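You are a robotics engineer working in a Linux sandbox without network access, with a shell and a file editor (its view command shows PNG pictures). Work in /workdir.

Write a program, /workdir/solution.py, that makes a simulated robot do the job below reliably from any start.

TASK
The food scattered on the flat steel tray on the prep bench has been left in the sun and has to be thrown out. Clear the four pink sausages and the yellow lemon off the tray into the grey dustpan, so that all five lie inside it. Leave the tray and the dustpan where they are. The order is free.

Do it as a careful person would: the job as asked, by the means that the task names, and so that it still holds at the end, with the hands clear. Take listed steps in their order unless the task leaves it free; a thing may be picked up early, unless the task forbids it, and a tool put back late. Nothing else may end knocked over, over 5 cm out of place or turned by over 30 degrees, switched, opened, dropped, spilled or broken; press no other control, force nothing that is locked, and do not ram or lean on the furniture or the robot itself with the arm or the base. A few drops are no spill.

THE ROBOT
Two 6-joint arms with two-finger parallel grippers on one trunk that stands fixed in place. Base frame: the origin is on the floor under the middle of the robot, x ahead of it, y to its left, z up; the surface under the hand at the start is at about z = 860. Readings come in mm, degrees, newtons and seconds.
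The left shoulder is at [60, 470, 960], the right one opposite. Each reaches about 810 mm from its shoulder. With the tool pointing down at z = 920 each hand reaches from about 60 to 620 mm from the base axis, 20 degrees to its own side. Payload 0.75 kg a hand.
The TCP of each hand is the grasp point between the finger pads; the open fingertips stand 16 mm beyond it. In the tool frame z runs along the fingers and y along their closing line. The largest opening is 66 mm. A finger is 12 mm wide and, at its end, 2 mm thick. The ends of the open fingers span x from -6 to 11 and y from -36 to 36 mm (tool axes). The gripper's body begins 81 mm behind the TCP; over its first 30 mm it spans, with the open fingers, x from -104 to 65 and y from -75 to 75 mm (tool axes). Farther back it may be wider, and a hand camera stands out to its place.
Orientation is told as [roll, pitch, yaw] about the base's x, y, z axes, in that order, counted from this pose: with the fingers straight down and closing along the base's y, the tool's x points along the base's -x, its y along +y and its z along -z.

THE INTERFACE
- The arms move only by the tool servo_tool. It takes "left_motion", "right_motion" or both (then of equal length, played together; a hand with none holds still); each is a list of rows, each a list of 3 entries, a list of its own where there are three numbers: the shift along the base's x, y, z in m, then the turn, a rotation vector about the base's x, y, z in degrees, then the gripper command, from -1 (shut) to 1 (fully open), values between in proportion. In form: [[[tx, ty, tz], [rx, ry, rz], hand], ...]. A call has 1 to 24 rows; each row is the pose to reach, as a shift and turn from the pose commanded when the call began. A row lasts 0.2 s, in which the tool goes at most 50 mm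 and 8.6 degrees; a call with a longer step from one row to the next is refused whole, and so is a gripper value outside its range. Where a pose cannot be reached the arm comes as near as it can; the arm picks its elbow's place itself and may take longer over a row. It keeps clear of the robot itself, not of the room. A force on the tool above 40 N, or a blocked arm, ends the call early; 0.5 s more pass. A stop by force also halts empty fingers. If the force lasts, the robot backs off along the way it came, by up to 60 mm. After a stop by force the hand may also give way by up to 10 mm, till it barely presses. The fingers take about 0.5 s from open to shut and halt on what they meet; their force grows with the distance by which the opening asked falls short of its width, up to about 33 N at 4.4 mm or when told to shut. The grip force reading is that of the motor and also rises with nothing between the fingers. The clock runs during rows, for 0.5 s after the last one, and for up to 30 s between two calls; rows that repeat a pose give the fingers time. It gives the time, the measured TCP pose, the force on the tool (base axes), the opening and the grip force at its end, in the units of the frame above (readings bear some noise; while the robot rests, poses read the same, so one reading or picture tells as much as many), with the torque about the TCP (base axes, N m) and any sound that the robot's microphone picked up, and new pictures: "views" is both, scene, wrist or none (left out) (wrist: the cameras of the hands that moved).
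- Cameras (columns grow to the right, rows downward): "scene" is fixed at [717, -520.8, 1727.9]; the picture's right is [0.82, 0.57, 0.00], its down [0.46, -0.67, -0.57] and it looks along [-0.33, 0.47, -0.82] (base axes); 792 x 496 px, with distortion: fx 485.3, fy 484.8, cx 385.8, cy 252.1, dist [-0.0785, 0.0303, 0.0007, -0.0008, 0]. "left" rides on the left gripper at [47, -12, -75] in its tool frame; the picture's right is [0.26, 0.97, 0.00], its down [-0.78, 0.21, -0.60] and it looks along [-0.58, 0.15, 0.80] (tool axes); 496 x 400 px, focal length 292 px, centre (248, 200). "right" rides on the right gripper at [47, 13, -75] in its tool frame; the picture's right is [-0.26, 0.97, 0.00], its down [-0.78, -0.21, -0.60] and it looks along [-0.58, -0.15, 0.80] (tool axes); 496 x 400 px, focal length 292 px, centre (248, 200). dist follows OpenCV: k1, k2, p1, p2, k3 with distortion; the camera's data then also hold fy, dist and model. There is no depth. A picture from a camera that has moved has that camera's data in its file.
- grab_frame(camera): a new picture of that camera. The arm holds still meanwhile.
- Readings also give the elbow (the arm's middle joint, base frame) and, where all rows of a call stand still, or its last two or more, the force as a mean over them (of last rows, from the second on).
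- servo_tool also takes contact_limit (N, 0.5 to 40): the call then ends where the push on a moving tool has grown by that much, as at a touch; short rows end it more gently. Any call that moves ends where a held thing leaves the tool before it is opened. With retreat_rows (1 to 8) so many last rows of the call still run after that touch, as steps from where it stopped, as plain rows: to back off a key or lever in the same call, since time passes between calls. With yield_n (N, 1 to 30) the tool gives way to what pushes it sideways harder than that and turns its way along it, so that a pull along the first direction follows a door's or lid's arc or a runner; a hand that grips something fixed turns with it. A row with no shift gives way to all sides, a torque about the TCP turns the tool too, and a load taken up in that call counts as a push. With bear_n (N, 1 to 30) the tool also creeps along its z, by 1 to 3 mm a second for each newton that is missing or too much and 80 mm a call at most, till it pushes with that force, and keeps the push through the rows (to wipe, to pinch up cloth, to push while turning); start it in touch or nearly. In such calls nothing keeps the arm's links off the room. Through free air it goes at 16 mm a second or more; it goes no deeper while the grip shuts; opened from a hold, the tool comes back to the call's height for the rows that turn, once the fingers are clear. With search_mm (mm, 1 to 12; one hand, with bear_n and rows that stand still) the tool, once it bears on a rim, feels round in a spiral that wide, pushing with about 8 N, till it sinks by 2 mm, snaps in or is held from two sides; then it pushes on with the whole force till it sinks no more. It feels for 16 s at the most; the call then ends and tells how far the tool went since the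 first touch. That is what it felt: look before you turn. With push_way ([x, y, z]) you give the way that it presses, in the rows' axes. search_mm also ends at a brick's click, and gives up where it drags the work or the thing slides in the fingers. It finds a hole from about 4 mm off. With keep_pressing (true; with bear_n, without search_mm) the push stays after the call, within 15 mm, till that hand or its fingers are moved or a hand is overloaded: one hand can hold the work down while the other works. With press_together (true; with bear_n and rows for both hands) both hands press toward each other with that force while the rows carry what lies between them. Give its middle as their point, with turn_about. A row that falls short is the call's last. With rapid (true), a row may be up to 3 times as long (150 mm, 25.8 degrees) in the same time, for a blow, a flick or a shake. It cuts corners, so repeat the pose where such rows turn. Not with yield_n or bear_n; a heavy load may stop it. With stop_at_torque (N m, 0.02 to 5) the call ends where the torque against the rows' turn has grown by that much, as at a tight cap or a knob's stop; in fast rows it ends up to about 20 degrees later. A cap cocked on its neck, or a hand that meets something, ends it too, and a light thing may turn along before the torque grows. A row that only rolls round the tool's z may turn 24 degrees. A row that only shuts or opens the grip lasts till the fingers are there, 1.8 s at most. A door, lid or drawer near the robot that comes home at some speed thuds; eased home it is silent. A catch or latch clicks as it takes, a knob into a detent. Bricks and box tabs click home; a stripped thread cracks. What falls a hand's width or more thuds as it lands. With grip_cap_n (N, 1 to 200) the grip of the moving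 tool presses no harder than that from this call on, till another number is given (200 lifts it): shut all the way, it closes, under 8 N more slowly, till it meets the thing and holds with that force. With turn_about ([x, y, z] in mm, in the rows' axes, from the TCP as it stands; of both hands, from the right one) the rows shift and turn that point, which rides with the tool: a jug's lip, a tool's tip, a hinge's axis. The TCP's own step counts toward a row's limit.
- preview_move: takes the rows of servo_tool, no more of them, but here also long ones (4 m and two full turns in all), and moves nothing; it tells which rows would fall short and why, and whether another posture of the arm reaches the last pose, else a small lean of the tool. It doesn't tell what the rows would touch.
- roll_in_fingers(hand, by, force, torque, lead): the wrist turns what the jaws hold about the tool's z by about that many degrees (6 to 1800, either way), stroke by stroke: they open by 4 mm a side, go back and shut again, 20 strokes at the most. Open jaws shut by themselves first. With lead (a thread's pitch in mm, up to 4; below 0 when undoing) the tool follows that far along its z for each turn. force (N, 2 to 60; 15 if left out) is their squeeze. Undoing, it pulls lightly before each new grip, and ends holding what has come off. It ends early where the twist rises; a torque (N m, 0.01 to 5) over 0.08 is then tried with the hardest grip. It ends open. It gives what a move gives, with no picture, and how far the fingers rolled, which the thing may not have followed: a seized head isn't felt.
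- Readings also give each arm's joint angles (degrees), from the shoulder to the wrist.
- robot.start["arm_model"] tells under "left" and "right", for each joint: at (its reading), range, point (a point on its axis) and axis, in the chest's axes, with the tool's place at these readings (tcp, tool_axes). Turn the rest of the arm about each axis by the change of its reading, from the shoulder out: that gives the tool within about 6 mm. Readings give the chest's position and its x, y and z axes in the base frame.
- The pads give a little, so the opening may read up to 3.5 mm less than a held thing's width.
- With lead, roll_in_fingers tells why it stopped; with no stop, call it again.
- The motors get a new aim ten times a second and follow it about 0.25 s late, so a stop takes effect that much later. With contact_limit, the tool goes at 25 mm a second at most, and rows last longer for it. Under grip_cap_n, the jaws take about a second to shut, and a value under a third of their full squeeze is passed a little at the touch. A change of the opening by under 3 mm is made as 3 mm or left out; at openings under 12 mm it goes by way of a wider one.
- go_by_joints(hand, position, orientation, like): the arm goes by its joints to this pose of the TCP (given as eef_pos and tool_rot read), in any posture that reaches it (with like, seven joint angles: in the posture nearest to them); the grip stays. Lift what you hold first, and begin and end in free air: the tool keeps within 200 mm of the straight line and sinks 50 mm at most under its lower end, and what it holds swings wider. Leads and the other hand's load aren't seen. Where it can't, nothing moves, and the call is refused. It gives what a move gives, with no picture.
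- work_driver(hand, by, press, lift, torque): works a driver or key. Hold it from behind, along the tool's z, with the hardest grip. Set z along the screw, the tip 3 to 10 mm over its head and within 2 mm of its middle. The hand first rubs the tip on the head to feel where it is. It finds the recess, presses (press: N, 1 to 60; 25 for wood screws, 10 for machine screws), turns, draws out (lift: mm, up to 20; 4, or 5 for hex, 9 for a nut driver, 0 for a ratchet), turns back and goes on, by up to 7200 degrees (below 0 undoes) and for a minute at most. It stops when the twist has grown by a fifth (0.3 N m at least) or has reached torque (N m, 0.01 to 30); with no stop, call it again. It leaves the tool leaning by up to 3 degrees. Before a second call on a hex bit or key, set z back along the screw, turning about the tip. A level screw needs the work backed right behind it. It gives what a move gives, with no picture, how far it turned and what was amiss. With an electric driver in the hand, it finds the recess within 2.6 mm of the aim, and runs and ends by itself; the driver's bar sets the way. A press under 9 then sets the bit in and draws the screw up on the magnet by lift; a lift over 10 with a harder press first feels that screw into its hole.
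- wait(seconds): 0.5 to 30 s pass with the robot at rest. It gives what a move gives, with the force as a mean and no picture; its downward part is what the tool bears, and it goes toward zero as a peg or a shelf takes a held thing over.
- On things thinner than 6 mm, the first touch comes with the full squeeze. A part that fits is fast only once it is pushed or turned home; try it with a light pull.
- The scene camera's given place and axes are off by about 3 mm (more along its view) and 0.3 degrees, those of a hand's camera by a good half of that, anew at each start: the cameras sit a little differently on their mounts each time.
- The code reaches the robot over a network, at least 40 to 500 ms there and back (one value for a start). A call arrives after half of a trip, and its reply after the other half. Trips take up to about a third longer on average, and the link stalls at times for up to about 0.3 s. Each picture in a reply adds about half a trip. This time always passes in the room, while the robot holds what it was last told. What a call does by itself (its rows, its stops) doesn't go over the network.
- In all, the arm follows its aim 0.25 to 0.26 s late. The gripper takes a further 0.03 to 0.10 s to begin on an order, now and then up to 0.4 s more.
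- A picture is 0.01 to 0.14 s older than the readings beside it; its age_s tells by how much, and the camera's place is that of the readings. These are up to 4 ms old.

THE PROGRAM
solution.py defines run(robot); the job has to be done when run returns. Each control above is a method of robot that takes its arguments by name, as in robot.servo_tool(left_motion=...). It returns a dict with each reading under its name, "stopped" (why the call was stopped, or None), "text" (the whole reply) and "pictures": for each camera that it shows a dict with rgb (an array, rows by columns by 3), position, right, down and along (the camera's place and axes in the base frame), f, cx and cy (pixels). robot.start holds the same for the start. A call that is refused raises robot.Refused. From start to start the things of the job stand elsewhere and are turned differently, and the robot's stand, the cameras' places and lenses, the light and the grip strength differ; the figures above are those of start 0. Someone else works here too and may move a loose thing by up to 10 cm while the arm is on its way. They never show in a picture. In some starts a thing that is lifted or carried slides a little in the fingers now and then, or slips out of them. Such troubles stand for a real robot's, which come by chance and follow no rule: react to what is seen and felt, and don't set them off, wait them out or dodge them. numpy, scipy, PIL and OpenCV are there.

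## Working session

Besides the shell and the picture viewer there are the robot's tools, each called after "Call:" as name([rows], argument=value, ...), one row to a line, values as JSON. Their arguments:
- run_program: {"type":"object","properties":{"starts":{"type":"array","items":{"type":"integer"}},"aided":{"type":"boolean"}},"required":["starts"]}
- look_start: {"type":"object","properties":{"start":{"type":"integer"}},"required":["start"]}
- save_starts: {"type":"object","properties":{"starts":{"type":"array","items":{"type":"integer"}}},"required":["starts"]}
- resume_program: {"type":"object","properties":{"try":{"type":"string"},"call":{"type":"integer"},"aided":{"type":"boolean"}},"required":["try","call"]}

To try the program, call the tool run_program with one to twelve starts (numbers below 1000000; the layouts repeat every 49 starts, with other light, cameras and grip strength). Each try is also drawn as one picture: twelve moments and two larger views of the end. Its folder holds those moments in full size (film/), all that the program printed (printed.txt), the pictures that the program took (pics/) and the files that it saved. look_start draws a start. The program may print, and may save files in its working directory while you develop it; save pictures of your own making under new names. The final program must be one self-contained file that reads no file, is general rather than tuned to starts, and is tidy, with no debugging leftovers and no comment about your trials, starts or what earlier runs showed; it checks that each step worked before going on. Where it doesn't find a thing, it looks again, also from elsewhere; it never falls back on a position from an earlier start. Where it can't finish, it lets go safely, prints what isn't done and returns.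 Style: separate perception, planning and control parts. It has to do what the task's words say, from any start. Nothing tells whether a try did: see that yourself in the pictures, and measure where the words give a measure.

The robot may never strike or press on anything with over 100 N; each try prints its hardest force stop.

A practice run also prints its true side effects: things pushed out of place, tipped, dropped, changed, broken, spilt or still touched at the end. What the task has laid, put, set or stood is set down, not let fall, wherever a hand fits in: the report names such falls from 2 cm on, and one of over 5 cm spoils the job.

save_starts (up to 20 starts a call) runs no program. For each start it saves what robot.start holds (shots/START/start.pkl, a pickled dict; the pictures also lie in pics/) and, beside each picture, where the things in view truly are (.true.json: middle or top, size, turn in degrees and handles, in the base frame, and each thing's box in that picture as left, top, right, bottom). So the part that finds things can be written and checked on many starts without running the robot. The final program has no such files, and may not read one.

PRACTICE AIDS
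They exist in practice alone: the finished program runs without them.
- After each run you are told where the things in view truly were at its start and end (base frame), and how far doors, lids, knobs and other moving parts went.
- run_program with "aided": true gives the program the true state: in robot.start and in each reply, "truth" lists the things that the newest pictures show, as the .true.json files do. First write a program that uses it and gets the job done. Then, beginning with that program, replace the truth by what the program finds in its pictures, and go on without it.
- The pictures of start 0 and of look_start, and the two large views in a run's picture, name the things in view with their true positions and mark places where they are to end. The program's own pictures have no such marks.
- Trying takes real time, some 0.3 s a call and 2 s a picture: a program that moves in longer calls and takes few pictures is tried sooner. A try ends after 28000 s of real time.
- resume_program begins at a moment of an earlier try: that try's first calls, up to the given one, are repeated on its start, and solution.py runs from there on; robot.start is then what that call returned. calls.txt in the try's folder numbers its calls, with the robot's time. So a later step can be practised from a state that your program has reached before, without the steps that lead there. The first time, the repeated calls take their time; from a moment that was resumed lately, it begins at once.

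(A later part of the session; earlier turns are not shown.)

```bash
cd /workdir/dev; cat src/30_perception.py
```

```text
# ================================================================ perception

PLAN_CELL = 2.5
PLAN = np.dstack(np.meshgrid(np.arange(130, 950, PLAN_CELL), np.arange(-500, 500, PLAN_CELL)))


class View:
    """One picture: its lens, its colour signals and the pixels that the robot leaves free."""

    def __init__(self, reply, camera):
        picture = reply["pictures"][camera]
        self.camera, self.distortion = camera, picture.get("dist")
        self.focal = np.array([picture["f"], picture.get("fy", picture["f"])])
        self.centre = np.array([picture["cx"], picture["cy"]])
        self.given = shift(picture["position"])
        self.given[:3, :3] = Rotation.from_matrix(
            np.array([picture[key] for key in ("right", "down", "along")]).T).as_matrix()
        red, green, blue = self.balanced(picture["rgb"])
        self.signals = np.array([-np.log((red + green + blue) / 3 + 10) / 0.3,
                                 np.maximum(red - green - 0.4 * np.maximum(green - blue, 0), 0) / 25,
                                 np.maximum(np.minimum(red, green) - blue, 0) / 80], np.float32)
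        redness, warmth = np.log((red + 5) / (green + 5)), np.log((green + 5) / (blue + 5))
        self.tints = {PINK: ramp(self.signals[PINK], 0.2, 0.7) * ramp(redness, 0.5, 0.38)
                      * ramp(warmth - 0.6 * redness, 0.14, 0.06) * ramp(red, 70, 130),
                      YELLOW: ramp(warmth - 2 * np.abs(redness - 0.07), 0.2, 0.45)
                      * ramp(self.signals[YELLOW], 0.5, 1.0)}
        self.free = np.zeros(picture["rgb"].shape[:2], np.uint8)
        self.free[3:-3, 3:-3] = 1
        if camera == "scene":
            self.mask_arms(reply)
        else:
            self.width = reply[camera + "_gripper_width"]
            self.mount = inverse(read_pose(reply, camera)) @ self.given

    @staticmethod
    def balanced(rgb):
        """The smoothed colour channels, after a white balance on the grey surfaces."""
        smooth = cv2.GaussianBlur(rgb.astype(np.float32), (0, 0), 0.8)
        red, green, blue = cv2.split(smooth)
        cast = np.log((smooth[..., ::2] + 4) / (green[..., None] + 4))
        grey = (smooth.min(-1) > 70) & (smooth.max(-1) < 250) & (np.abs(cast) < [0.2, 0.13]).all(-1)
        if grey.sum() > 500:
            unclipped = np.clip((255 - green) / 20, 0, 1)
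            red = red * np.exp(-np.median(cast[grey, 0]) * unclipped)
            blue = blue * np.exp(-np.median(cast[grey, 1]) * unclipped)
        return red, green, blue

    def mask_arms(self, reply):
        for hand in HANDS:
            tool, elbow = read_pose(reply, hand), reply[hand + "_elbow"]
            tip, palm, wrist = carry(tool, np.outer([0, -90, -WRIST_TO_TCP], Z))
            shoulder = shoulder_at(SIDE[hand])
            for ends, radii in (((shoulder, elbow), (45, 45)), ((elbow, wrist), (45, 45)),
                                ((wrist, palm), (60, 95)), ((palm, tip), (70, 35))):
                self.blot(self.free, self.given, np.linspace(*ends, 12), np.linspace(*radii, 12))

    def blot(self, mask, camera, centres, radii):
        """Clears from a mask what these balls cover."""
        depths = (centres - camera[:3, 3]) @ camera[:3, 2]
        for (u, v), depth, radius in zip(self.project(camera, centres), depths, radii):
            if depth > 2 * radius:
                cv2.circle(mask, (int(u), int(v)), int(self.focal[0] * radius / depth), 0, -1)

    def mask_fingers(self, mount):
        covered = np.zeros_like(self.free)
        for part in (*on_fingers(BLADE, self.width), *on_fingers(KNUCKLE, self.width)):
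            cv2.fillConvexPoly(covered, cv2.convexHull(self.project(mount, part).astype(np.int32)), 1)
        self.free[cv2.dilate(covered, np.ones((11, 11))) > 0] = 0

    def project(self, camera, points):
        local = (points - camera[..., None, :3, 3]) @ camera[..., :3, :3]
        depth = np.maximum(local[..., 2], 1.0)
        x, y = local[..., 0] / depth, local[..., 1] / depth
        if self.distortion is not None:
            k1, k2, p1, p2, k3 = self.distortion
            r = np.minimum(x * x + y * y, 2)
            gain = 1 + r * (k1 + r * (k2 + r * k3))
            x, y = (x * gain + 2 * p1 * x * y + p2 * (r + 2 * x * x),
                    y * gain + 2 * p2 * x * y + p1 * (r + 2 * y * y))
        return np.stack([x, y], -1) * self.focal + self.centre

    def index(self, pixels):
        u, v = np.moveaxis(np.clip(np.rint(pixels), 0, np.array(self.free.shape[::-1]) - 1), -1, 0)
        return v.astype(int), u.astype(int)

    def shows(self, pixels):
        return self.free[self.index(pixels)] > 0

    def sample(self, signal, pixels):
        return map_coordinates(self.signals[signal], [pixels[..., 1], pixels[..., 0]],
                               order=1, mode="nearest")

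    def trace(self, camera, points, normals):
        """Pixels of outline points, their outward directions, and pixels gained that way per mm."""
        pixels = self.project(camera, points)
        slopes = np.stack([(self.project(camera, points + 0.1 * axis) - pixels) / 0.1
                           for axis in np.eye(3)], -1)
        along = np.einsum("nij,nj->ni", slopes, np.cross(normals, unit(points - camera[:3, 3])))
        outward = unit(along[:, ::-1] * [-1, 1])
        outward *= np.sign(np.einsum("ni,nij,nj->n", outward, slopes, normals))[:, None]
        return pixels, outward, np.einsum("ni,nij->nj", outward, slopes)

    def nearest_edges(self, signal, pixels, outward, reach, masked):
        """How far outward of each pixel the signal falls off most steeply, and a weight 0 to 1."""
        steps = np.arange(-reach - 2, reach + 3)
        line = pixels[:, None] + steps[:, None] * outward[:, None]
        profile = self.sample(signal, line)
        fall = profile[:, :-2] - profile[:, 2:]
        before, at, after = fall[:, :-2], fall[:, 1:-1], fall[:, 2:]
        peak = (at >= before) & (at >= after)
        if masked:
            peak &= self.shows(line[:, :-4]) & self.shows(line[:, 4:])
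        best = (at * peak * (1 - 0.5 * (steps[2:-2] / (reach + 1)) ** 2)).argmax(1)
        before, at, after, peak = (a[np.arange(len(best)), best] for a in (before, at, after, peak))
        fine = np.clip(0.5 * (before - after) / np.minimum(before - 2 * at + after, -1e-6), -0.5, 0.5)
        return best - reach + fine, peak * np.clip((at - 0.08) / 0.25, 0, 1)

    def support(self, signal, pixels, outward):
        """How well the picture's edges run along each of a batch of outlines."""
        image = cv2.GaussianBlur(self.signals[signal], (0, 0), 1.5)
        fall = -np.dstack([cv2.Sobel(image, -1, 1, 0), cv2.Sobel(image, -1, 0, 1)]) / 4
        fall = cv2.GaussianBlur(fall * (self.free / (norm(fall) + 0.15))[..., None], (0, 0), 1.5)
        return (fall[self.index(pixels)] * outward).sum((-1, -2))

    def plan_view(self, camera, image, height):
        """The image as seen from above on a level plane; zero where it isn't in view."""
        points = np.dstack([PLAN, np.full(PLAN.shape[:2], height)])
        pixels = self.project(camera, points)
        usable = self.shows(pixels) & (unit(points - camera[:3, 3])[..., 2] < -0.35)
        plan = cv2.remap(image, pixels.astype(np.float32), None, cv2.INTER_LINEAR)
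        return cv2.GaussianBlur(plan * usable, (0, 0), 1.0)


def best_matches(plan, pattern, level, stride, count):
    """The best places (x, y, yaw) for a pattern's middle among the cells above a level."""
    cells = np.argwhere(plan[::stride, ::stride] > level) * stride
    yaws, pad = np.arange(0, 180, 6), 70
    padded = np.pad(plan, pad)
    middles = (cells + pad) @ [padded.shape[1], 1]

    def mean(x0, x1, y0, y1):
        spots = [(x, y, 0) for x in np.linspace(x0, x1, 2 + (x1 - x0) // 20)
                 for y in np.linspace(y0, y1, 2 + (y1 - y0) // 20)]
        steps = np.rint(carry(turn(2, yaws), np.array(spots)) / PLAN_CELL).astype(int)
        return sum(padded.take(middles[:, None] + step)
                   for step in (steps @ [1, padded.shape[1], 0]).T) / len(spots)

    values, places, best = pattern(mean), PLAN[tuple(cells.T)], []
    while len(best) < count and values.size and values.max() > 0.4:
        cell, yaw = np.unravel_index(values.argmax(), values.shape)
        best.append((*places[cell], yaws[yaw]))
        values[norm(places - places[cell]) < 8 * stride + 12] = 0
    return best


def lip_pattern(mean):
    lip = np.minimum(mean(-14, 14, -108, -10), mean(-14, 14, 10, 108))
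    around = np.maximum(mean(-42, -30, -95, 95), mean(30, 42, -95, 95))
    beside = mean(-14, 14, -148, -132) + mean(-14, 14, 132, 148)
    return lip - 0.7 * around - 0.15 * beside


def sausage_pattern(mean):
    flanks = mean(-50, 50, -30, -22) + mean(-50, 50, 22, 30)
    ends = mean(-85, -70, -8, 8) + mean(70, 85, -8, 8)
    return np.minimum(mean(-52, 0, -7, 7), mean(0, 52, -7, 7)) - 0.35 * (flanks + ends)


def lemon_pattern(mean):
    flanks = mean(-25, 25, -55, -42) + mean(-25, 25, 42, 55)
    ends = mean(-70, -55, -15, 15) + mean(55, 70, -15, 15)
    return mean(-33, 33, -20, 20) - 0.25 * (flanks + ends)


class Thing:
    """A shape and its six numbers in the state: its pose in the base frame, or in its holder's."""

    def __init__(self, shape, slot):
        self.shape, self.slot = shape, slot
        self.known, self.holder, self.last_pose = False, None, None


Fit = namedtuple("Fit", "state covariance seen matched")


class World:
    """A Kalman filter over the poses of the things and the errors of the cameras and joints.

    It is updated by fitting the things' outlines to the edges in each picture, so the hands are
    known best relative to what they have just looked at.
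    """
    WOBBLE = np.array([1.5, 1.5, 1.5, 0.4, 0.4, 0.4])
    RESTING = np.array([15.0, 15.0, 1.5, 12.0, 1.0, 2.0])
    LEANING = np.array([15.0, 15.0, 12.0, 12.0, 12.0, 20.0])
    FLAT = np.array([15.0, 15.0, 0.1, 6.0, 0.02, 0.02])
    RESTLESS = np.array([0.3, 0.3, 0.1, 0.3, 0.1, 0.3])
    NUDGED = np.array([2.0, 2.0, 0.3, 2.0, 0.3, 0.3])
    GRASPED = np.array([3.0, 2.0, 3.0, 4.0, 6.0, 6.0])
    SLIDING = np.array([1.5, 0.5, 1.5, 2.0, 3.0, 3.0])
    RELEASED = np.array([6.0, 6.0, 2.0, 6.0, 2.0, 3.0])

    def __init__(self, reply):
        self.state, self.covariance = np.zeros(0), np.zeros((0, 0))
        self.scene_error = self.allot([3, 3, 3, 0.3, 0.3, 0.3])
        self.joint_error = {hand: self.allot([1.5, 1.5, 2, 2.5, 2.5, 2.5]) for hand in HANDS}
        self.wobble = {hand: self.allot(self.WOBBLE) for hand in HANDS}
        self.mount_error = {hand: self.allot([1.3, 1.3, 1.3]) for hand in HANDS}
        self.pan = Thing(DUSTPAN, self.allot(self.FLAT))
        self.food = [Thing(shape, self.allot(self.RESTING))
                     for shape in FOOD]
        self.joints = {hand: joints_of(hand, read_pose(reply, hand)) for hand in HANDS}

    def allot(self, spread):
        slot = len(self.state) + np.arange(len(spread))
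        self.state = np.pad(self.state, (0, len(slot)))
        self.covariance = np.pad(self.covariance, (0, len(slot)))
        self.covariance[slot, slot] = np.square(spread)
        return slot

    def put(self, thing, pose, spread, holder=None):
        self.state[thing.slot] = six_of(pose)
        self.covariance[thing.slot] = self.covariance[:, thing.slot] = 0
        self.covariance[thing.slot, thing.slot] = np.square(spread)
        thing.known, thing.holder = True, holder

    def grasp(self, thing, hand):
        self.put(thing, inverse(self.tool(hand) @ DOWN) @ self.pose(thing), self.GRASPED, hand)

    def forget(self, thing):
        if thing.known:
            thing.known, thing.last_pose, thing.holder = False, self.pose(thing), None

    def loosen(self, thing, spread):
        self.covariance[thing.slot, thing.slot] += np.square(spread)

    def known(self):
        return [thing for thing in [self.pan] + self.food if thing.known]

    def missing(self):
        return [thing for thing in [self.pan] + self.food if not thing.known]

    def tool(self, hand, state=None):
        """Where the tool truly is."""
        state = self.state if state is None else state
        pose = forward(hand, self.joints[hand] + state[self.joint_error[hand]])
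        return displaced(pose, state[self.wobble[hand]])

    def joints_for(self, hand, tool):
        """What the joints read when the tool truly has this pose."""
        steady = displaced(tool, -self.state[self.wobble[hand]])
        return joints_of(hand, steady) - self.state[self.joint_error[hand]]

    def pose(self, thing, state=None):
        state = self.state if state is None else state
        own = pose_of(state[thing.slot])
        return self.tool(thing.holder, state) @ DOWN @ own if thing.holder else own

    def camera(self, view, state=None):
        state = self.state if state is None else state
        if view.camera == "scene":
            return displaced(view.given, state[self.scene_error])
        return self.tool(view.camera, state) @ shift(state[self.mount_error[view.camera]]) @ view.mount

    def follow(self, reply):
        """Takes in new readings; the part of the error that depends on posture fades with travel."""
        for hand in HANDS:
            joints, slot = joints_of(hand, read_pose(reply, hand)), self.wobble[hand]
            kept = np.exp(-norm(joints - self.joints[hand]) / 60)
            self.joints[hand] = joints
            self.state[slot] *= kept
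            self.covariance[slot] *= kept
            self.covariance[:, slot] *= kept
            self.covariance[slot, slot] += (1 - kept ** 2) * self.WOBBLE ** 2

    def observe(self, reply, camera):
        """Updates all from one picture; returns the things that it clearly confirms."""
        view = View(reply, camera)
        if camera != "scene":
            view.mask_fingers(shift(self.state[self.mount_error[camera]]) @ view.mount)
        for thing in self.known():
            flat = [1, 1, 0, 0.3, 0, 0] if thing is self.pan else 1
            self.loosen(thing, self.SLIDING if thing.holder else self.RESTLESS * flat)
        fit = self.fit(view, self.state)
        if camera != "scene" and self.mismatched(fit):
            other = self.fit(view, self.aim_search(view))
            fit = max(fit, other, key=lambda f: sum(f.matched.values()))
        gone = [thing for thing in self.mismatched(fit) if not thing.holder]
        for thing in gone:
            self.forget(thing)
        self.state, self.covariance = (self.fit(view, fit.state) if gone else fit)[:2]
        for thing in self.missing():
            fit = self.find(view, thing) or fit
        return [thing for thing in self.known()
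                if fit.matched.get(thing, 0) > max(12, 0.45 * fit.seen.get(thing, 0))]

    @staticmethod
    def mismatched(fit):
        return [thing for thing, seen in fit.seen.items()
                if seen >= (60 if thing.shape is DUSTPAN else 25) and fit.matched[thing] < 0.3 * seen]

    def outlines(self, view, state):
        """For each known thing, the traced points of its outline that are in plain view."""
        camera, things = self.camera(view, state), self.known()
        poses = {thing: self.pose(thing, state) for thing in things}
        eyes = {thing: (inverse(poses[thing]) @ camera)[:3, 3] for thing in things}
        for thing in things:
            points, normals = thing.shape.outline(eyes[thing])
            points, normals = carry(poses[thing], points), normals @ poses[thing][:3, :3].T
            sight = camera[:3, 3] - points
            clear = view.shows(view.project(camera, points)) & (sight[:, 2] > 0.55 * norm(sight) - 85)
            for other in things:
                clear &= ~other.shape.hides(eyes[other], carry(inverse(poses[other]), points))
            if clear.any():
                yield thing, points[clear], *view.trace(camera, points[clear], normals[clear])

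    def sensitivity(self, pose_at, state, slots, points, gains):
        """How far points that ride on a pose move in the picture as the state changes."""
        pose, result = pose_at(state), np.zeros((len(points), len(state)))
        levers = np.c_[gains, np.radians(np.cross(points - pose[:3, 3], gains))]
        for slot in slots:
            nudged = state.copy()
            nudged[slot] += 0.01
            result[:, slot] = levers @ difference(pose, pose_at(nudged)) / 0.01
        return result

    def hand_slots(self, hand):
        return np.r_[self.joint_error[hand], self.wobble[hand]] if hand else np.zeros(0, int)

    def measure(self, view, state, reach):
        """Offsets of the edges from the expected outlines: (thing, offsets, weights, Jacobian)."""
        camera, rows = self.camera(view, state), []
        slots = (self.scene_error if view.camera == "scene" else
                 np.r_[self.hand_slots(view.camera), self.mount_error[view.camera]])
        for thing, points, pixels, outward, gains in self.outlines(view, state):
            offsets, weights = view.nearest_edges(thing.shape.signal, pixels, outward, reach, True)
            if thing.shape is not DUSTPAN:
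                inside = view.sample(thing.shape.signal, pixels + (offsets[:, None] - 3) * outward)
                weights *= np.clip(inside / 0.3, 0, 1)
            own = np.r_[thing.slot, self.hand_slots(thing.holder)]
            jacobian = (self.sensitivity(lambda s: self.pose(thing, s), state, own, points, gains)
                        - self.sensitivity(lambda s: self.camera(view, s), state, slots, points, gains))
            rows.append((thing, offsets, weights, jacobian))
        if view.camera != "scene" and view.width > 50:
            slot = self.mount_error[view.camera]
            mount = shift(state[slot]) @ view.mount
            pixels, outward, gains = view.trace(mount, *finger_edges(view.width).outline(mount[:3, 3]))
            offsets, weights = view.nearest_edges(DARK, pixels, outward, reach, False)
            jacobian = np.zeros((len(pixels), len(state)))
            jacobian[:, slot] = -gains
            rows.append((None, offsets, weights * (np.abs(pixels - view.centre) < view.centre).all(1),
                         jacobian))
        return rows

    def fit(self, view, state):
        prior = information = inverse(self.covariance)
        rows = []
        for reach in (6, 4, 3, 3, 2) if view.camera == "scene" else (18, 12, 8, 5, 3, 3):
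            rows = self.measure(view, state, reach)
            if not rows:
                break
            offsets, weights, jacobian = (np.concatenate(part) for part in list(zip(*rows))[1:])
            step, noise = np.zeros(len(state)), 2.0 if view.camera == "scene" else 3.5
            for _ in range(4):
                trust = weights / (1 + ((offsets - jacobian @ step) * 3 / reach) ** 2) / noise ** 2
                information = prior + jacobian.T @ (jacobian * trust[:, None])
                step = np.linalg.solve(information,
                                       jacobian.T @ (trust * offsets) - prior @ (state - self.state))
            state = state + step
        close = 1.0 if view.camera == "scene" else 2.5
        return Fit(state, inverse(information), {row[0]: len(row[1]) for row in rows if row[0]},
                   {row[0]: row[2] @ (np.abs(row[1]) < close) for row in rows if row[0]})

    def aim_search(self, view):
        """The state at which a hand camera, turned by a few degrees, best explains the edges."""
        hand, angles = view.camera, np.arange(-7.2, 7.3, 0.8)
        tool, camera = self.tool(hand), self.camera(view)
        spins = np.stack(np.meshgrid(angles, angles, angles[::2]), -1).reshape(-1, 3) @ camera[:3, :3].T
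        turned = shift(np.tile(tool[:3, 3], (len(spins), 1)))
        turned[:, :3, :3] = Rotation.from_rotvec(spins, degrees=True).as_matrix() @ tool[:3, :3]
        cameras = turned @ inverse(tool) @ camera
        scores = sum(view.support(thing.shape.signal, view.project(cameras, points), outward)
                     for thing, points, _, outward, _ in self.outlines(view, self.state)
                     if not thing.holder)
        state = self.state.copy()
        state[self.wobble[hand][3:]] += spins[np.argmax(scores * np.exp(-norm(spins) ** 2 / 400))]
        return state

    def guesses(self, view, shape):
        """Poses at which the picture may show one more thing of this shape."""
        camera = self.camera(view)
        if shape is DUSTPAN:
            dark = np.clip(view.signals[DARK] - np.median(view.signals[DARK]), -2, 2)
            plan = view.plan_view(camera, dark, BENCH + 3)
            return [self.slid(view, pose_of([x, y, BENCH, yaw + flip, 0, 0]) @ shift(-DUSTPAN.LIP_MIDDLE))
                    for x, y, yaw in best_matches(plan, lip_pattern, -0.5, 3, 5) for flip in (0, 180)]
        unexplained = view.free.copy()
        for thing in self.food:
            if thing.known:
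                view.blot(unexplained, camera, carry(self.pose(thing), thing.shape.spine),
                          thing.shape.inner + 2)
        height = TRAY_FLOOR + shape.radius
        plan = view.plan_view(camera, view.tints[shape.signal] * unexplained, height)
        pattern, flips = (sausage_pattern, (0, 180)) if shape is SAUSAGE else (lemon_pattern, (0,))
        return [pose_of([x, y, height, yaw + flip, 0, 0])
                for x, y, yaw in best_matches(plan, pattern, 0.3, 1, 3) for flip in flips]

    def slid(self, view, pose):
        """The pose near this one at which the dustpan best explains the edges."""
        camera = self.camera(view)
        eye = (inverse(pose) @ camera)[:3, 3]
        points, normals = DUSTPAN.outline(eye)
        clear = ~DUSTPAN.hides(eye, points)
        outward = view.trace(inverse(pose) @ camera, points[clear], normals[clear])[1]
        grid = np.meshgrid(np.arange(-12, 13, 4), np.arange(-60, 61, 4), 0, np.arange(-6, 6.1, 1.5), 0, 0)
        changes = pose_of(np.stack(grid, -1).reshape(-1, 6))
        poses = pose @ shift(DUSTPAN.LIP_MIDDLE) @ changes @ shift(-DUSTPAN.LIP_MIDDLE)
        return poses[view.support(DARK, view.project(camera, carry(poses, points[clear])), outward).argmax()]

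    def find(self, view, thing):
        """Looks for a thing anew; returns the fit if it is found."""
        guesses = self.guesses(view, thing.shape)
        if thing is self.pan and thing.last_pose is not None:
            guesses.append(thing.last_pose)
        for spread in [self.FLAT] if thing is self.pan else [self.RESTING, self.LEANING]:
            fits = []
            for guess in guesses:
                self.put(thing, guess, spread)
                fit = self.fit(view, self.state)
                least = 60 if thing is self.pan else 28
                if fit.matched.get(thing, 0) > max(least, 0.55 * fit.seen.get(thing, 0)):
                    fits.append(fit)
            thing.known = bool(fits)
            if fits:
                fit = max(fits, key=lambda f: f.matched[thing])
                self.state, self.covariance = fit[:2]
                return fit
        return None
```

```bash
cd /workdir/dev; cat src/40_planning.py
```

```text
# ================================================================ planning

REACH, CLEAR_HEIGHT = 578.0, BENCH + 76.0
GRIP_POINT = {SAUSAGE: np.array([4.0, 0.0, 9.5]), LEMON: np.array([4.0, 0.0, 4.0])}
ENTRY_WIDTH = {SAUSAGE: 42.0, LEMON: OPEN}
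RELEASE_WIDTH = {SAUSAGE: 31.0, LEMON: OPEN}

# A move is ten numbers. The grip: how far behind the middle, the tool's pitch, and its roll about
# the thing. The place in the dustpan: x, y, height above rest, heading, tilt and roll. Last, the
# side of the hand.
GRIP, PLACE, WHICH = slice(0, 3), slice(3, 9), 9
LOWEST = {SAUSAGE: np.array([0, 0, -14, -30, -110, 2, -360, -8, -30, -1]),
          LEMON: np.array([0, 0, -30, -30, -110, 1, -360, -15, -45, -1])}
HIGHEST = {SAUSAGE: np.array([28, 45, 14, 115, 110, 14, 360, 8, 30, 1]),
           LEMON: np.array([0, 48, 30, 105, 110, 6, 360, 15, 45, 1])}
DISLIKE = np.array([0.03, 0.015, 0.05, 0, 0, 0.1, 0, 0.1, 0.02, 0])

Load = namedtuple("Load", "shape flip")
Item = namedtuple("Item", "shape pose")
Step = namedtuple("Step", "hand thing flip grip stand")

FINGER_HULL = np.vstack([np.linspace(BLADE[0], KNUCKLE[0], 7), np.linspace(BLADE[0], BLADE[5], 7)[1:],
                         np.linspace(BLADE[2], BLADE[6], 4), KNUCKLE[1:4]])
LEFT_BODY_HULL = np.vstack([np.linspace((33, -75, -81), (33, 75, -81), 13),
                            np.linspace((-33, -75, -81), (-33, 75, -81), 5), (-104, 0, -81),
                            [(x, y, z) for y in (-2, -13, -25)
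                             for x, z in ((54, -68), (65, -81), (58, -96), (45, -84))]])


def hull(side, tool, width):
    """Points on the two fingers, and on the gripper's body and camera."""
    mirror = np.multiply.outer(side, Y)[..., None, :] + [1, 0, 1]
    return carry(tool, on_fingers(FINGER_HULL, width).reshape(-1, 3)), carry(tool, LEFT_BODY_HULL * mirror)


def grip_pose(shape, flip, grip):
    """The tool's pose in the frame of the thing that it holds."""
    behind, pitch, roll = np.moveaxis(grip, -1, 0)
    x = -behind * np.cos(np.radians(flip))
    slope = np.degrees(np.arctan(-2 * shape.bend * x / shape.length ** 2))
    return (shift(shape.centre_line(x)) @ turn(2, flip + slope) @ turn(0, roll) @ turn(1, -pitch)
            @ DOWN @ shift(-GRIP_POINT[shape]))


def place_pose(shape, flip, place):
    """The thing's pose in the dustpan's frame at the moment of release."""
    six = place * [1, 1, 1, 1, -1, 1] + [0, 0, DUSTPAN.FLOOR + shape.radius, 0, 0, 0]
    return pose_of(six) @ turn(2, flip)


def lack(value, wanted, scale):
    return np.maximum(wanted - value, 0) / scale


def local(pose, points):
    return (points - pose[..., None, :3, 3]) @ pose[..., :3, :3]


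def tool_faults(side, tool, width, pan, others):
    """Measures, zero when all is well, of overreach and of nearness to the dustpan and the food."""
    fingers, body = hull(side, tool, width)
    faults = [lack(REACH, norm(wrist_offset(side, tool)), 4),
              lack(body[..., 2].min(-1), TRAY_RIM + 6, 2)]
    for points, room in ((fingers, 4), (body, 7)):
        faults += [lack(gap.min(-1), room + 3, 2.5) for gap in DUSTPAN.gaps(local(pan, points))]
        faults += [lack(shape.gap(local(pose, points)).min(-1), room, 2.5) for shape, pose in others]
    return faults


def crowding(shape, pose, others, room):
    """The same for the nearness of a thing to the others, seen from above."""
    core, faults = carry(pose, shape.core), []
    for other, at in others:
        gaps = other.gap(local(at, core * [1, 1, 0] + at[..., None, :3, 3] * Z)) - shape.radius
        faults += [lack(gaps[..., part].min(-1), room, 3) for part in (slice(0, 3), slice(3, 7))]
    return faults


def load_faults(shape, pose, pan):
    """The same for the place of a thing that is to be released in the dustpan."""
    core = local(pan, carry(pose, shape.core))
    faults = [lack(gap.min(-1) - shape.radius, 6, 2.5) for gap in DUSTPAN.gaps(core * [1, 1, 0])]
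    return faults + [lack(DUSTPAN.LIP - core[..., 0].max(-1), shape.radius + 4, 3),
                     lack(DUSTPAN.HALF - np.abs(core[..., 1]).max(-1), shape.radius, 1),
                     lack(core[..., 2].min(-1), DUSTPAN.FLOOR + shape.radius, 2)]


def minimise(faults, guesses, lowest, highest, rounds=30):
    """Damped least squares from many guesses at once; returns the best's cost and numbers."""
    numbers = np.clip(guesses, lowest, highest).astype(float)
    damping, eye = np.full(len(numbers), 0.02), np.eye(numbers.shape[1])
    for done in range(rounds):
        values = faults(numbers[:, None] + 0.2 * np.vstack([0 * eye[0], eye]))
        now, slopes = values[:, 0], (values[:, 1:] - values[:, :1]) / 0.2
        pull = -np.einsum("sdf,sf->sd", slopes, now)
        loose = ~((numbers <= lowest) & (pull < 0) | (numbers >= highest) & (pull > 0))
        slopes, pull = slopes * loose[..., None], pull * loose
        dampings = damping[:, None] * [0.2, 1, 5, 25, 1e9]
        matrices = (slopes @ slopes.transpose(0, 2, 1))[:, None] + dampings[..., None, None] * eye
        steps = np.linalg.solve(matrices, pull[:, None, :, None])[..., 0]
        trials = np.clip(numbers[:, None] + np.clip(steps, -25, 25), lowest, highest)
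        costs = norm(faults(trials)) ** 2
        keep = np.argsort(costs.min(1))[:max(3, len(guesses) // 2 ** (done // 5))]
        choice = costs.argmin(1)[keep]
        numbers, damping = trials[keep, choice], np.clip(dampings[keep, choice], 1e-3, 2)
    return costs.min(), numbers[0]


def stacked(faults):
    return np.stack(np.broadcast_arrays(*faults), -1)


def cost_of(faults):
    return norm(stacked(faults)) ** 2


class Packing:
    """The cost of putting some loads into the dustpan, one after the other.

    The first may be bound to a side, and to a grip already taken or to the faults of taking one.
    """

    def __init__(self, pan, inside, loads, side=None, grip=None, pick=None):
        self.pan, self.inside, self.loads = pan, inside, loads
        self.side, self.grip, self.pick = side, grip, pick
        self.lowest, self.highest = (np.array([table[load.shape] for load in loads])
                                     for table in (LOWEST, HIGHEST))
        if side:
            self.lowest[0, WHICH] = self.highest[0, WHICH] = side

    def faults(self, numbers):
        faults, others = [], list(self.inside)
        for index, (shape, flip) in enumerate(self.loads):
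            move = np.split(numbers, len(self.loads), -1)[index]
            grip = grip_pose(shape, flip, move[..., GRIP])
            if index == 0:
                faults += self.pick(grip) if self.pick else []
                grip = grip if self.grip is None else self.grip
            pose = self.pan @ place_pose(shape, flip, move[..., PLACE])
            faults += tool_faults(np.sign(move[..., WHICH]), pose @ grip, RELEASE_WIDTH[shape],
                                  self.pan, others)
            faults += load_faults(shape, pose, self.pan) + crowding(shape, pose, others, 6)
            faults += list(np.moveaxis(move * DISLIKE, -1, 0)[DISLIKE > 0])
            others.append(Item(shape, pose))
        return stacked(faults)

    def guess(self, random):
        """Loads at random places, the far ones first, each roughly pointing away from its arm."""
        shoulders = {side: local(self.pan, shoulder_at([side]))[0, :2] for side in (-1, 1)}
        spots = random.uniform([-15, -80], [105, 80], (len(self.loads), 2))
        spans = {side: norm(spots - shoulder) for side, shoulder in shoulders.items()}
        sides = np.sign(spans[-1] - spans[1] + random.normal(0, 60) + random.normal(0, 30, len(spots)))
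        far = np.where(sides > 0, spans[1], spans[-1]) + random.normal(0, 50, len(spots))
        swing, moves = random.uniform(-50, 50), []
        for index in np.argsort(-far):
            side = self.side if self.side and not moves else sides[index]
            x, y = spots[index] - shoulders[side]
            moves += [[15, 35, 0, *spots[index], 6, np.degrees(np.arctan2(y, x)) + swing, 0, 0, side]]
        return np.array(moves)

    def varied(self, moves, random):
        """The same moves with one drawn anew, and perhaps with two of them swapped."""
        moves, (one, other, drawn) = moves.copy(), random.integers(len(moves), size=3)
        moves[one] = self.guess(random)[drawn]
        if self.loads[one].shape is self.loads[other].shape and random.random() < 0.5:
            moves[[one, other]] = moves[[other, one]]
        return moves

    def solve(self, guesses):
        cost, numbers = minimise(self.faults, np.reshape(guesses, (len(guesses), -1)),
                                 self.lowest.ravel(), self.highest.ravel())
        return cost, numbers.reshape(len(self.loads), -1)

    def search(self, moves, random, effort):
        """Improves on the given moves, for up to so many rounds while they are poor."""
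        cost, moves = self.solve([moves])
        for done in range(effort):
            if cost < (1 + done / 2) * len(moves):
                break
            fresh = [self.guess(random) for _ in range(48 if done % 3 == 0 else 0)]
            cost, moves = self.solve([moves, *fresh, *(self.varied(moves, random) for _ in range(30))])
        return cost, moves


def level(pose):
    return pose_of(six_of(pose) * [1, 1, 1, 1, 1, 0])


def resting(shape, pose, floor):
    x, y, _, yaw, _, _ = six_of(pose)
    return pose_of([x, y, floor + shape.radius, yaw, 0, 0])


def forward_flip(pose):
    return 0 if pose[0, 0] > 0 else 180


class Planner:
    """Chooses which thing to move next, with which hand and grip, and where to put it.

    A thing that the hand best placed for the dustpan can't take is first moved to a stand: one of
    the places on the tray where food has been seen lying.
    """
    RELAY_COST = 5.0

    def __init__(self, world):
        self.world, self.random = world, np.random.default_rng(0)
        self.moves, self.stands = np.zeros((0, 10)), {}

    def is_inside(self, thing):
        world, shape = self.world, thing.shape
        if not (thing.known and world.pan.known) or thing.holder:
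            return False
        x, y, z = local(world.pose(world.pan), carry(world.pose(thing), shape.core)).T
        return (x.min() > DUSTPAN.BACK and x.max() + shape.radius < DUSTPAN.LIP + 14
                and np.abs(y).max() < DUSTPAN.HALF - DUSTPAN.WALL and z.max() < DUSTPAN.TOP)

    def outside(self):
        """The food still to be moved, sausages first."""
        things = [thing for thing in self.world.food if thing.known and not self.is_inside(thing)]
        return sorted(things, key=lambda thing: thing.shape is LEMON)

    def items(self, things):
        return [Item(thing.shape, self.world.pose(thing)) for thing in things]

    def others(self, thing):
        return self.items(other for other in self.world.food if other.known and other is not thing)

    def pick_faults(self, hand, thing, tool):
        """Faults of the tool's pose at a grasp and just before it."""
        pan, others = self.world.pose(self.world.pan), self.others(thing)
        twist, bend, roll = np.moveaxis(joints_of(hand, tool)[..., 3:], -1, 0)
        faults = [lack(bend, 20, 4), lack(116, bend, 2), lack(130, np.abs(twist), 4),
                  lack(160, np.abs(roll), 4)]
        for pose in (tool, tool @ shift(-30 * Z)):
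            faults += tool_faults(SIDE[hand], pose, ENTRY_WIDTH[thing.shape], pan, others)
        return faults

    def packing(self, first, flip, **bonds):
        """The packing of this thing and then of the others, and the moves last found for it."""
        world = self.world
        loads = [Load(first.shape, flip)] + [Load(thing.shape, forward_flip(world.pose(thing)))
                                             for thing in self.outside() if thing is not first]
        packing = Packing(world.pose(world.pan), self.items(filter(self.is_inside, world.food)),
                          loads, **bonds)
        enough = len(self.moves) >= len(loads)
        return packing, self.moves[-len(loads):] if enough else packing.guess(self.random)

    def next_step(self):
        world, outside = self.world, self.outside()
        for thing in outside:
            pose = world.pose(thing)
            self.stands.setdefault(thing, pose @ turn(2, forward_flip(pose)))
        packing, moves = self.packing(outside[0], forward_flip(world.pose(outside[0])))
        least, self.moves = packing.search(moves, self.random, 6)
        main = "left" if self.moves[0, WHICH] > 0 else "right"
        choices = [(thing, flip) for thing in outside if thing.shape is outside[0].shape
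                   for flip in (0, 180)]
        options = [self.direct(main, choices)]
        if options[0][0] > least + self.RELAY_COST:
            cost, step = self.relay(main, choices)
            options += [self.direct(OTHER[main], choices),
                        (least + self.RELAY_COST + cost, step, self.moves)]
        _, step, self.moves = min(options, key=lambda option: option[0])
        return step

    def direct(self, hand, choices):
        """The cost, step and moves if this hand takes the thing handiest to it into the dustpan."""
        def trouble(choice):
            tool = level(self.world.pose(choice[0])) @ grip_pose(choice[0].shape, choice[1], self.moves[0, GRIP])
            return cost_of(self.pick_faults(hand, choice[0], tool)) + norm(wrist_offset(SIDE[hand], tool)) / 100

        thing, flip = min(choices, key=trouble)
        pose = level(self.world.pose(thing))
        packing, moves = self.packing(thing, flip, side=SIDE[hand],
                                      pick=lambda grip: self.pick_faults(hand, thing, pose @ grip))
        cost, moves = packing.search(moves, self.random, 1)
        return cost, Step(hand, thing, flip, grip_pose(thing.shape, flip, moves[0, GRIP]), None), moves

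    def relay(self, main, choices):
        """The cost and step of bringing a thing to a stand from which the main hand can take it."""
        options = []
        for (thing, flip), hand, stand in product(choices, HANDS, self.stands.values()):
            shape = thing.shape
            numbers = np.clip(list(product((0, 12), range(0, 41, 10), (-12, 0, 12))),
                              LOWEST[shape][GRIP], HIGHEST[shape][GRIP])
            grips = grip_pose(shape, flip, numbers)
            stand = resting(shape, stand @ turn(2, flip), TRAY_FLOOR)
            costs = norm(numbers * DISLIKE[GRIP]) ** 2 + cost_of(
                self.pick_faults(hand, thing, level(self.world.pose(thing)) @ grips)
                + self.pick_faults(hand, thing, stand @ grips)
                + self.pick_faults(main, thing, stand @ grip_pose(shape, flip, self.moves[0, GRIP]))
                + crowding(shape, stand, self.others(thing), 15))
            options.append((costs.min(), Step(hand, thing, flip, grips[costs.argmin()], stand)))
        return min(options, key=lambda option: option[0])

    def grip_taken(self, step):
        """The grip as seen, less the thing's droop, which is undone as it is set down."""
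        seen, planned = inverse(self.world.tool(step.hand)) @ self.world.pose(step.thing), inverse(step.grip)
        droop = np.degrees(np.arctan2(np.cross(planned[:3, 0], seen[:3, 0])[1],
                                      planned[::2, 0] @ seen[::2, 0]))
        pinch = shift(GRIP_POINT[step.thing.shape])
        return inverse(pinch @ turn(1, -droop) @ inverse(pinch) @ seen)

    def choose_place(self, step, effort):
        """Fits the moves to the grip that has been taken and to what lies in the dustpan."""
        packing, moves = self.packing(step.thing, step.flip, side=SIDE[step.hand],
                                      grip=self.grip_taken(step))
        self.moves = packing.search(moves, self.random, effort)[1]

    def release_pose(self, step):
        if step.stand is not None:
            return shift(2 * Z) @ step.stand @ self.grip_taken(step)
        place = place_pose(step.thing.shape, step.flip, self.moves[0, PLACE])
        return self.world.pose(self.world.pan) @ place @ self.grip_taken(step)

    def raised(self, hand, tool):
        """The same pose, lifted till the hand and what it holds pass over all else."""
        world = self.world
        heights = [points[:, 2].min() for points in hull(SIDE[hand], tool, OPEN)]
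        for thing in world.food:
            if thing.holder == hand:
                pose = tool @ inverse(world.tool(hand)) @ world.pose(thing)
                heights.append(carry(pose, thing.shape.core)[:, 2].min() - thing.shape.radius)
        return within_reach(hand, shift(max(CLEAR_HEIGHT - min(heights), 0) * Z) @ tool)


def within_reach(hand, tool):
    """The same pose, drawn back towards the shoulder if it is too far."""
    x, y, z = offset = wrist_offset(SIDE[hand], tool)
    excess = np.hypot(x, y) - np.sqrt(max((REACH + 8) ** 2 - z * z, 0))
    return shift(-max(excess, 0) * unit(offset * [1, 1, 0])) @ tool


def lookout(hand, spot, height=190.0, swing=0.0):
    """A pose, as upright as the reach allows, from which the hand's camera sees this spot."""
    x, y = spot[:2] - shoulder_at(SIDE[hand])[:2]
    heading = 0.8 * np.degrees(np.arctan2(y, x)) + swing
    for pitch in range(0, 41, 5):
        tool = tool_pose([*spot[:2], BENCH], heading, pitch)
        sight = unit(tool[:3, :3] @ [-0.33, 0.1 * SIDE[hand], 1])
        tool = shift(sight * (height - 2 * pitch) / sight[2]) @ tool @ shift(14 * -X)
        if norm(wrist_offset(SIDE[hand], tool)) < REACH:
            break
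    return within_reach(hand, tool)
```

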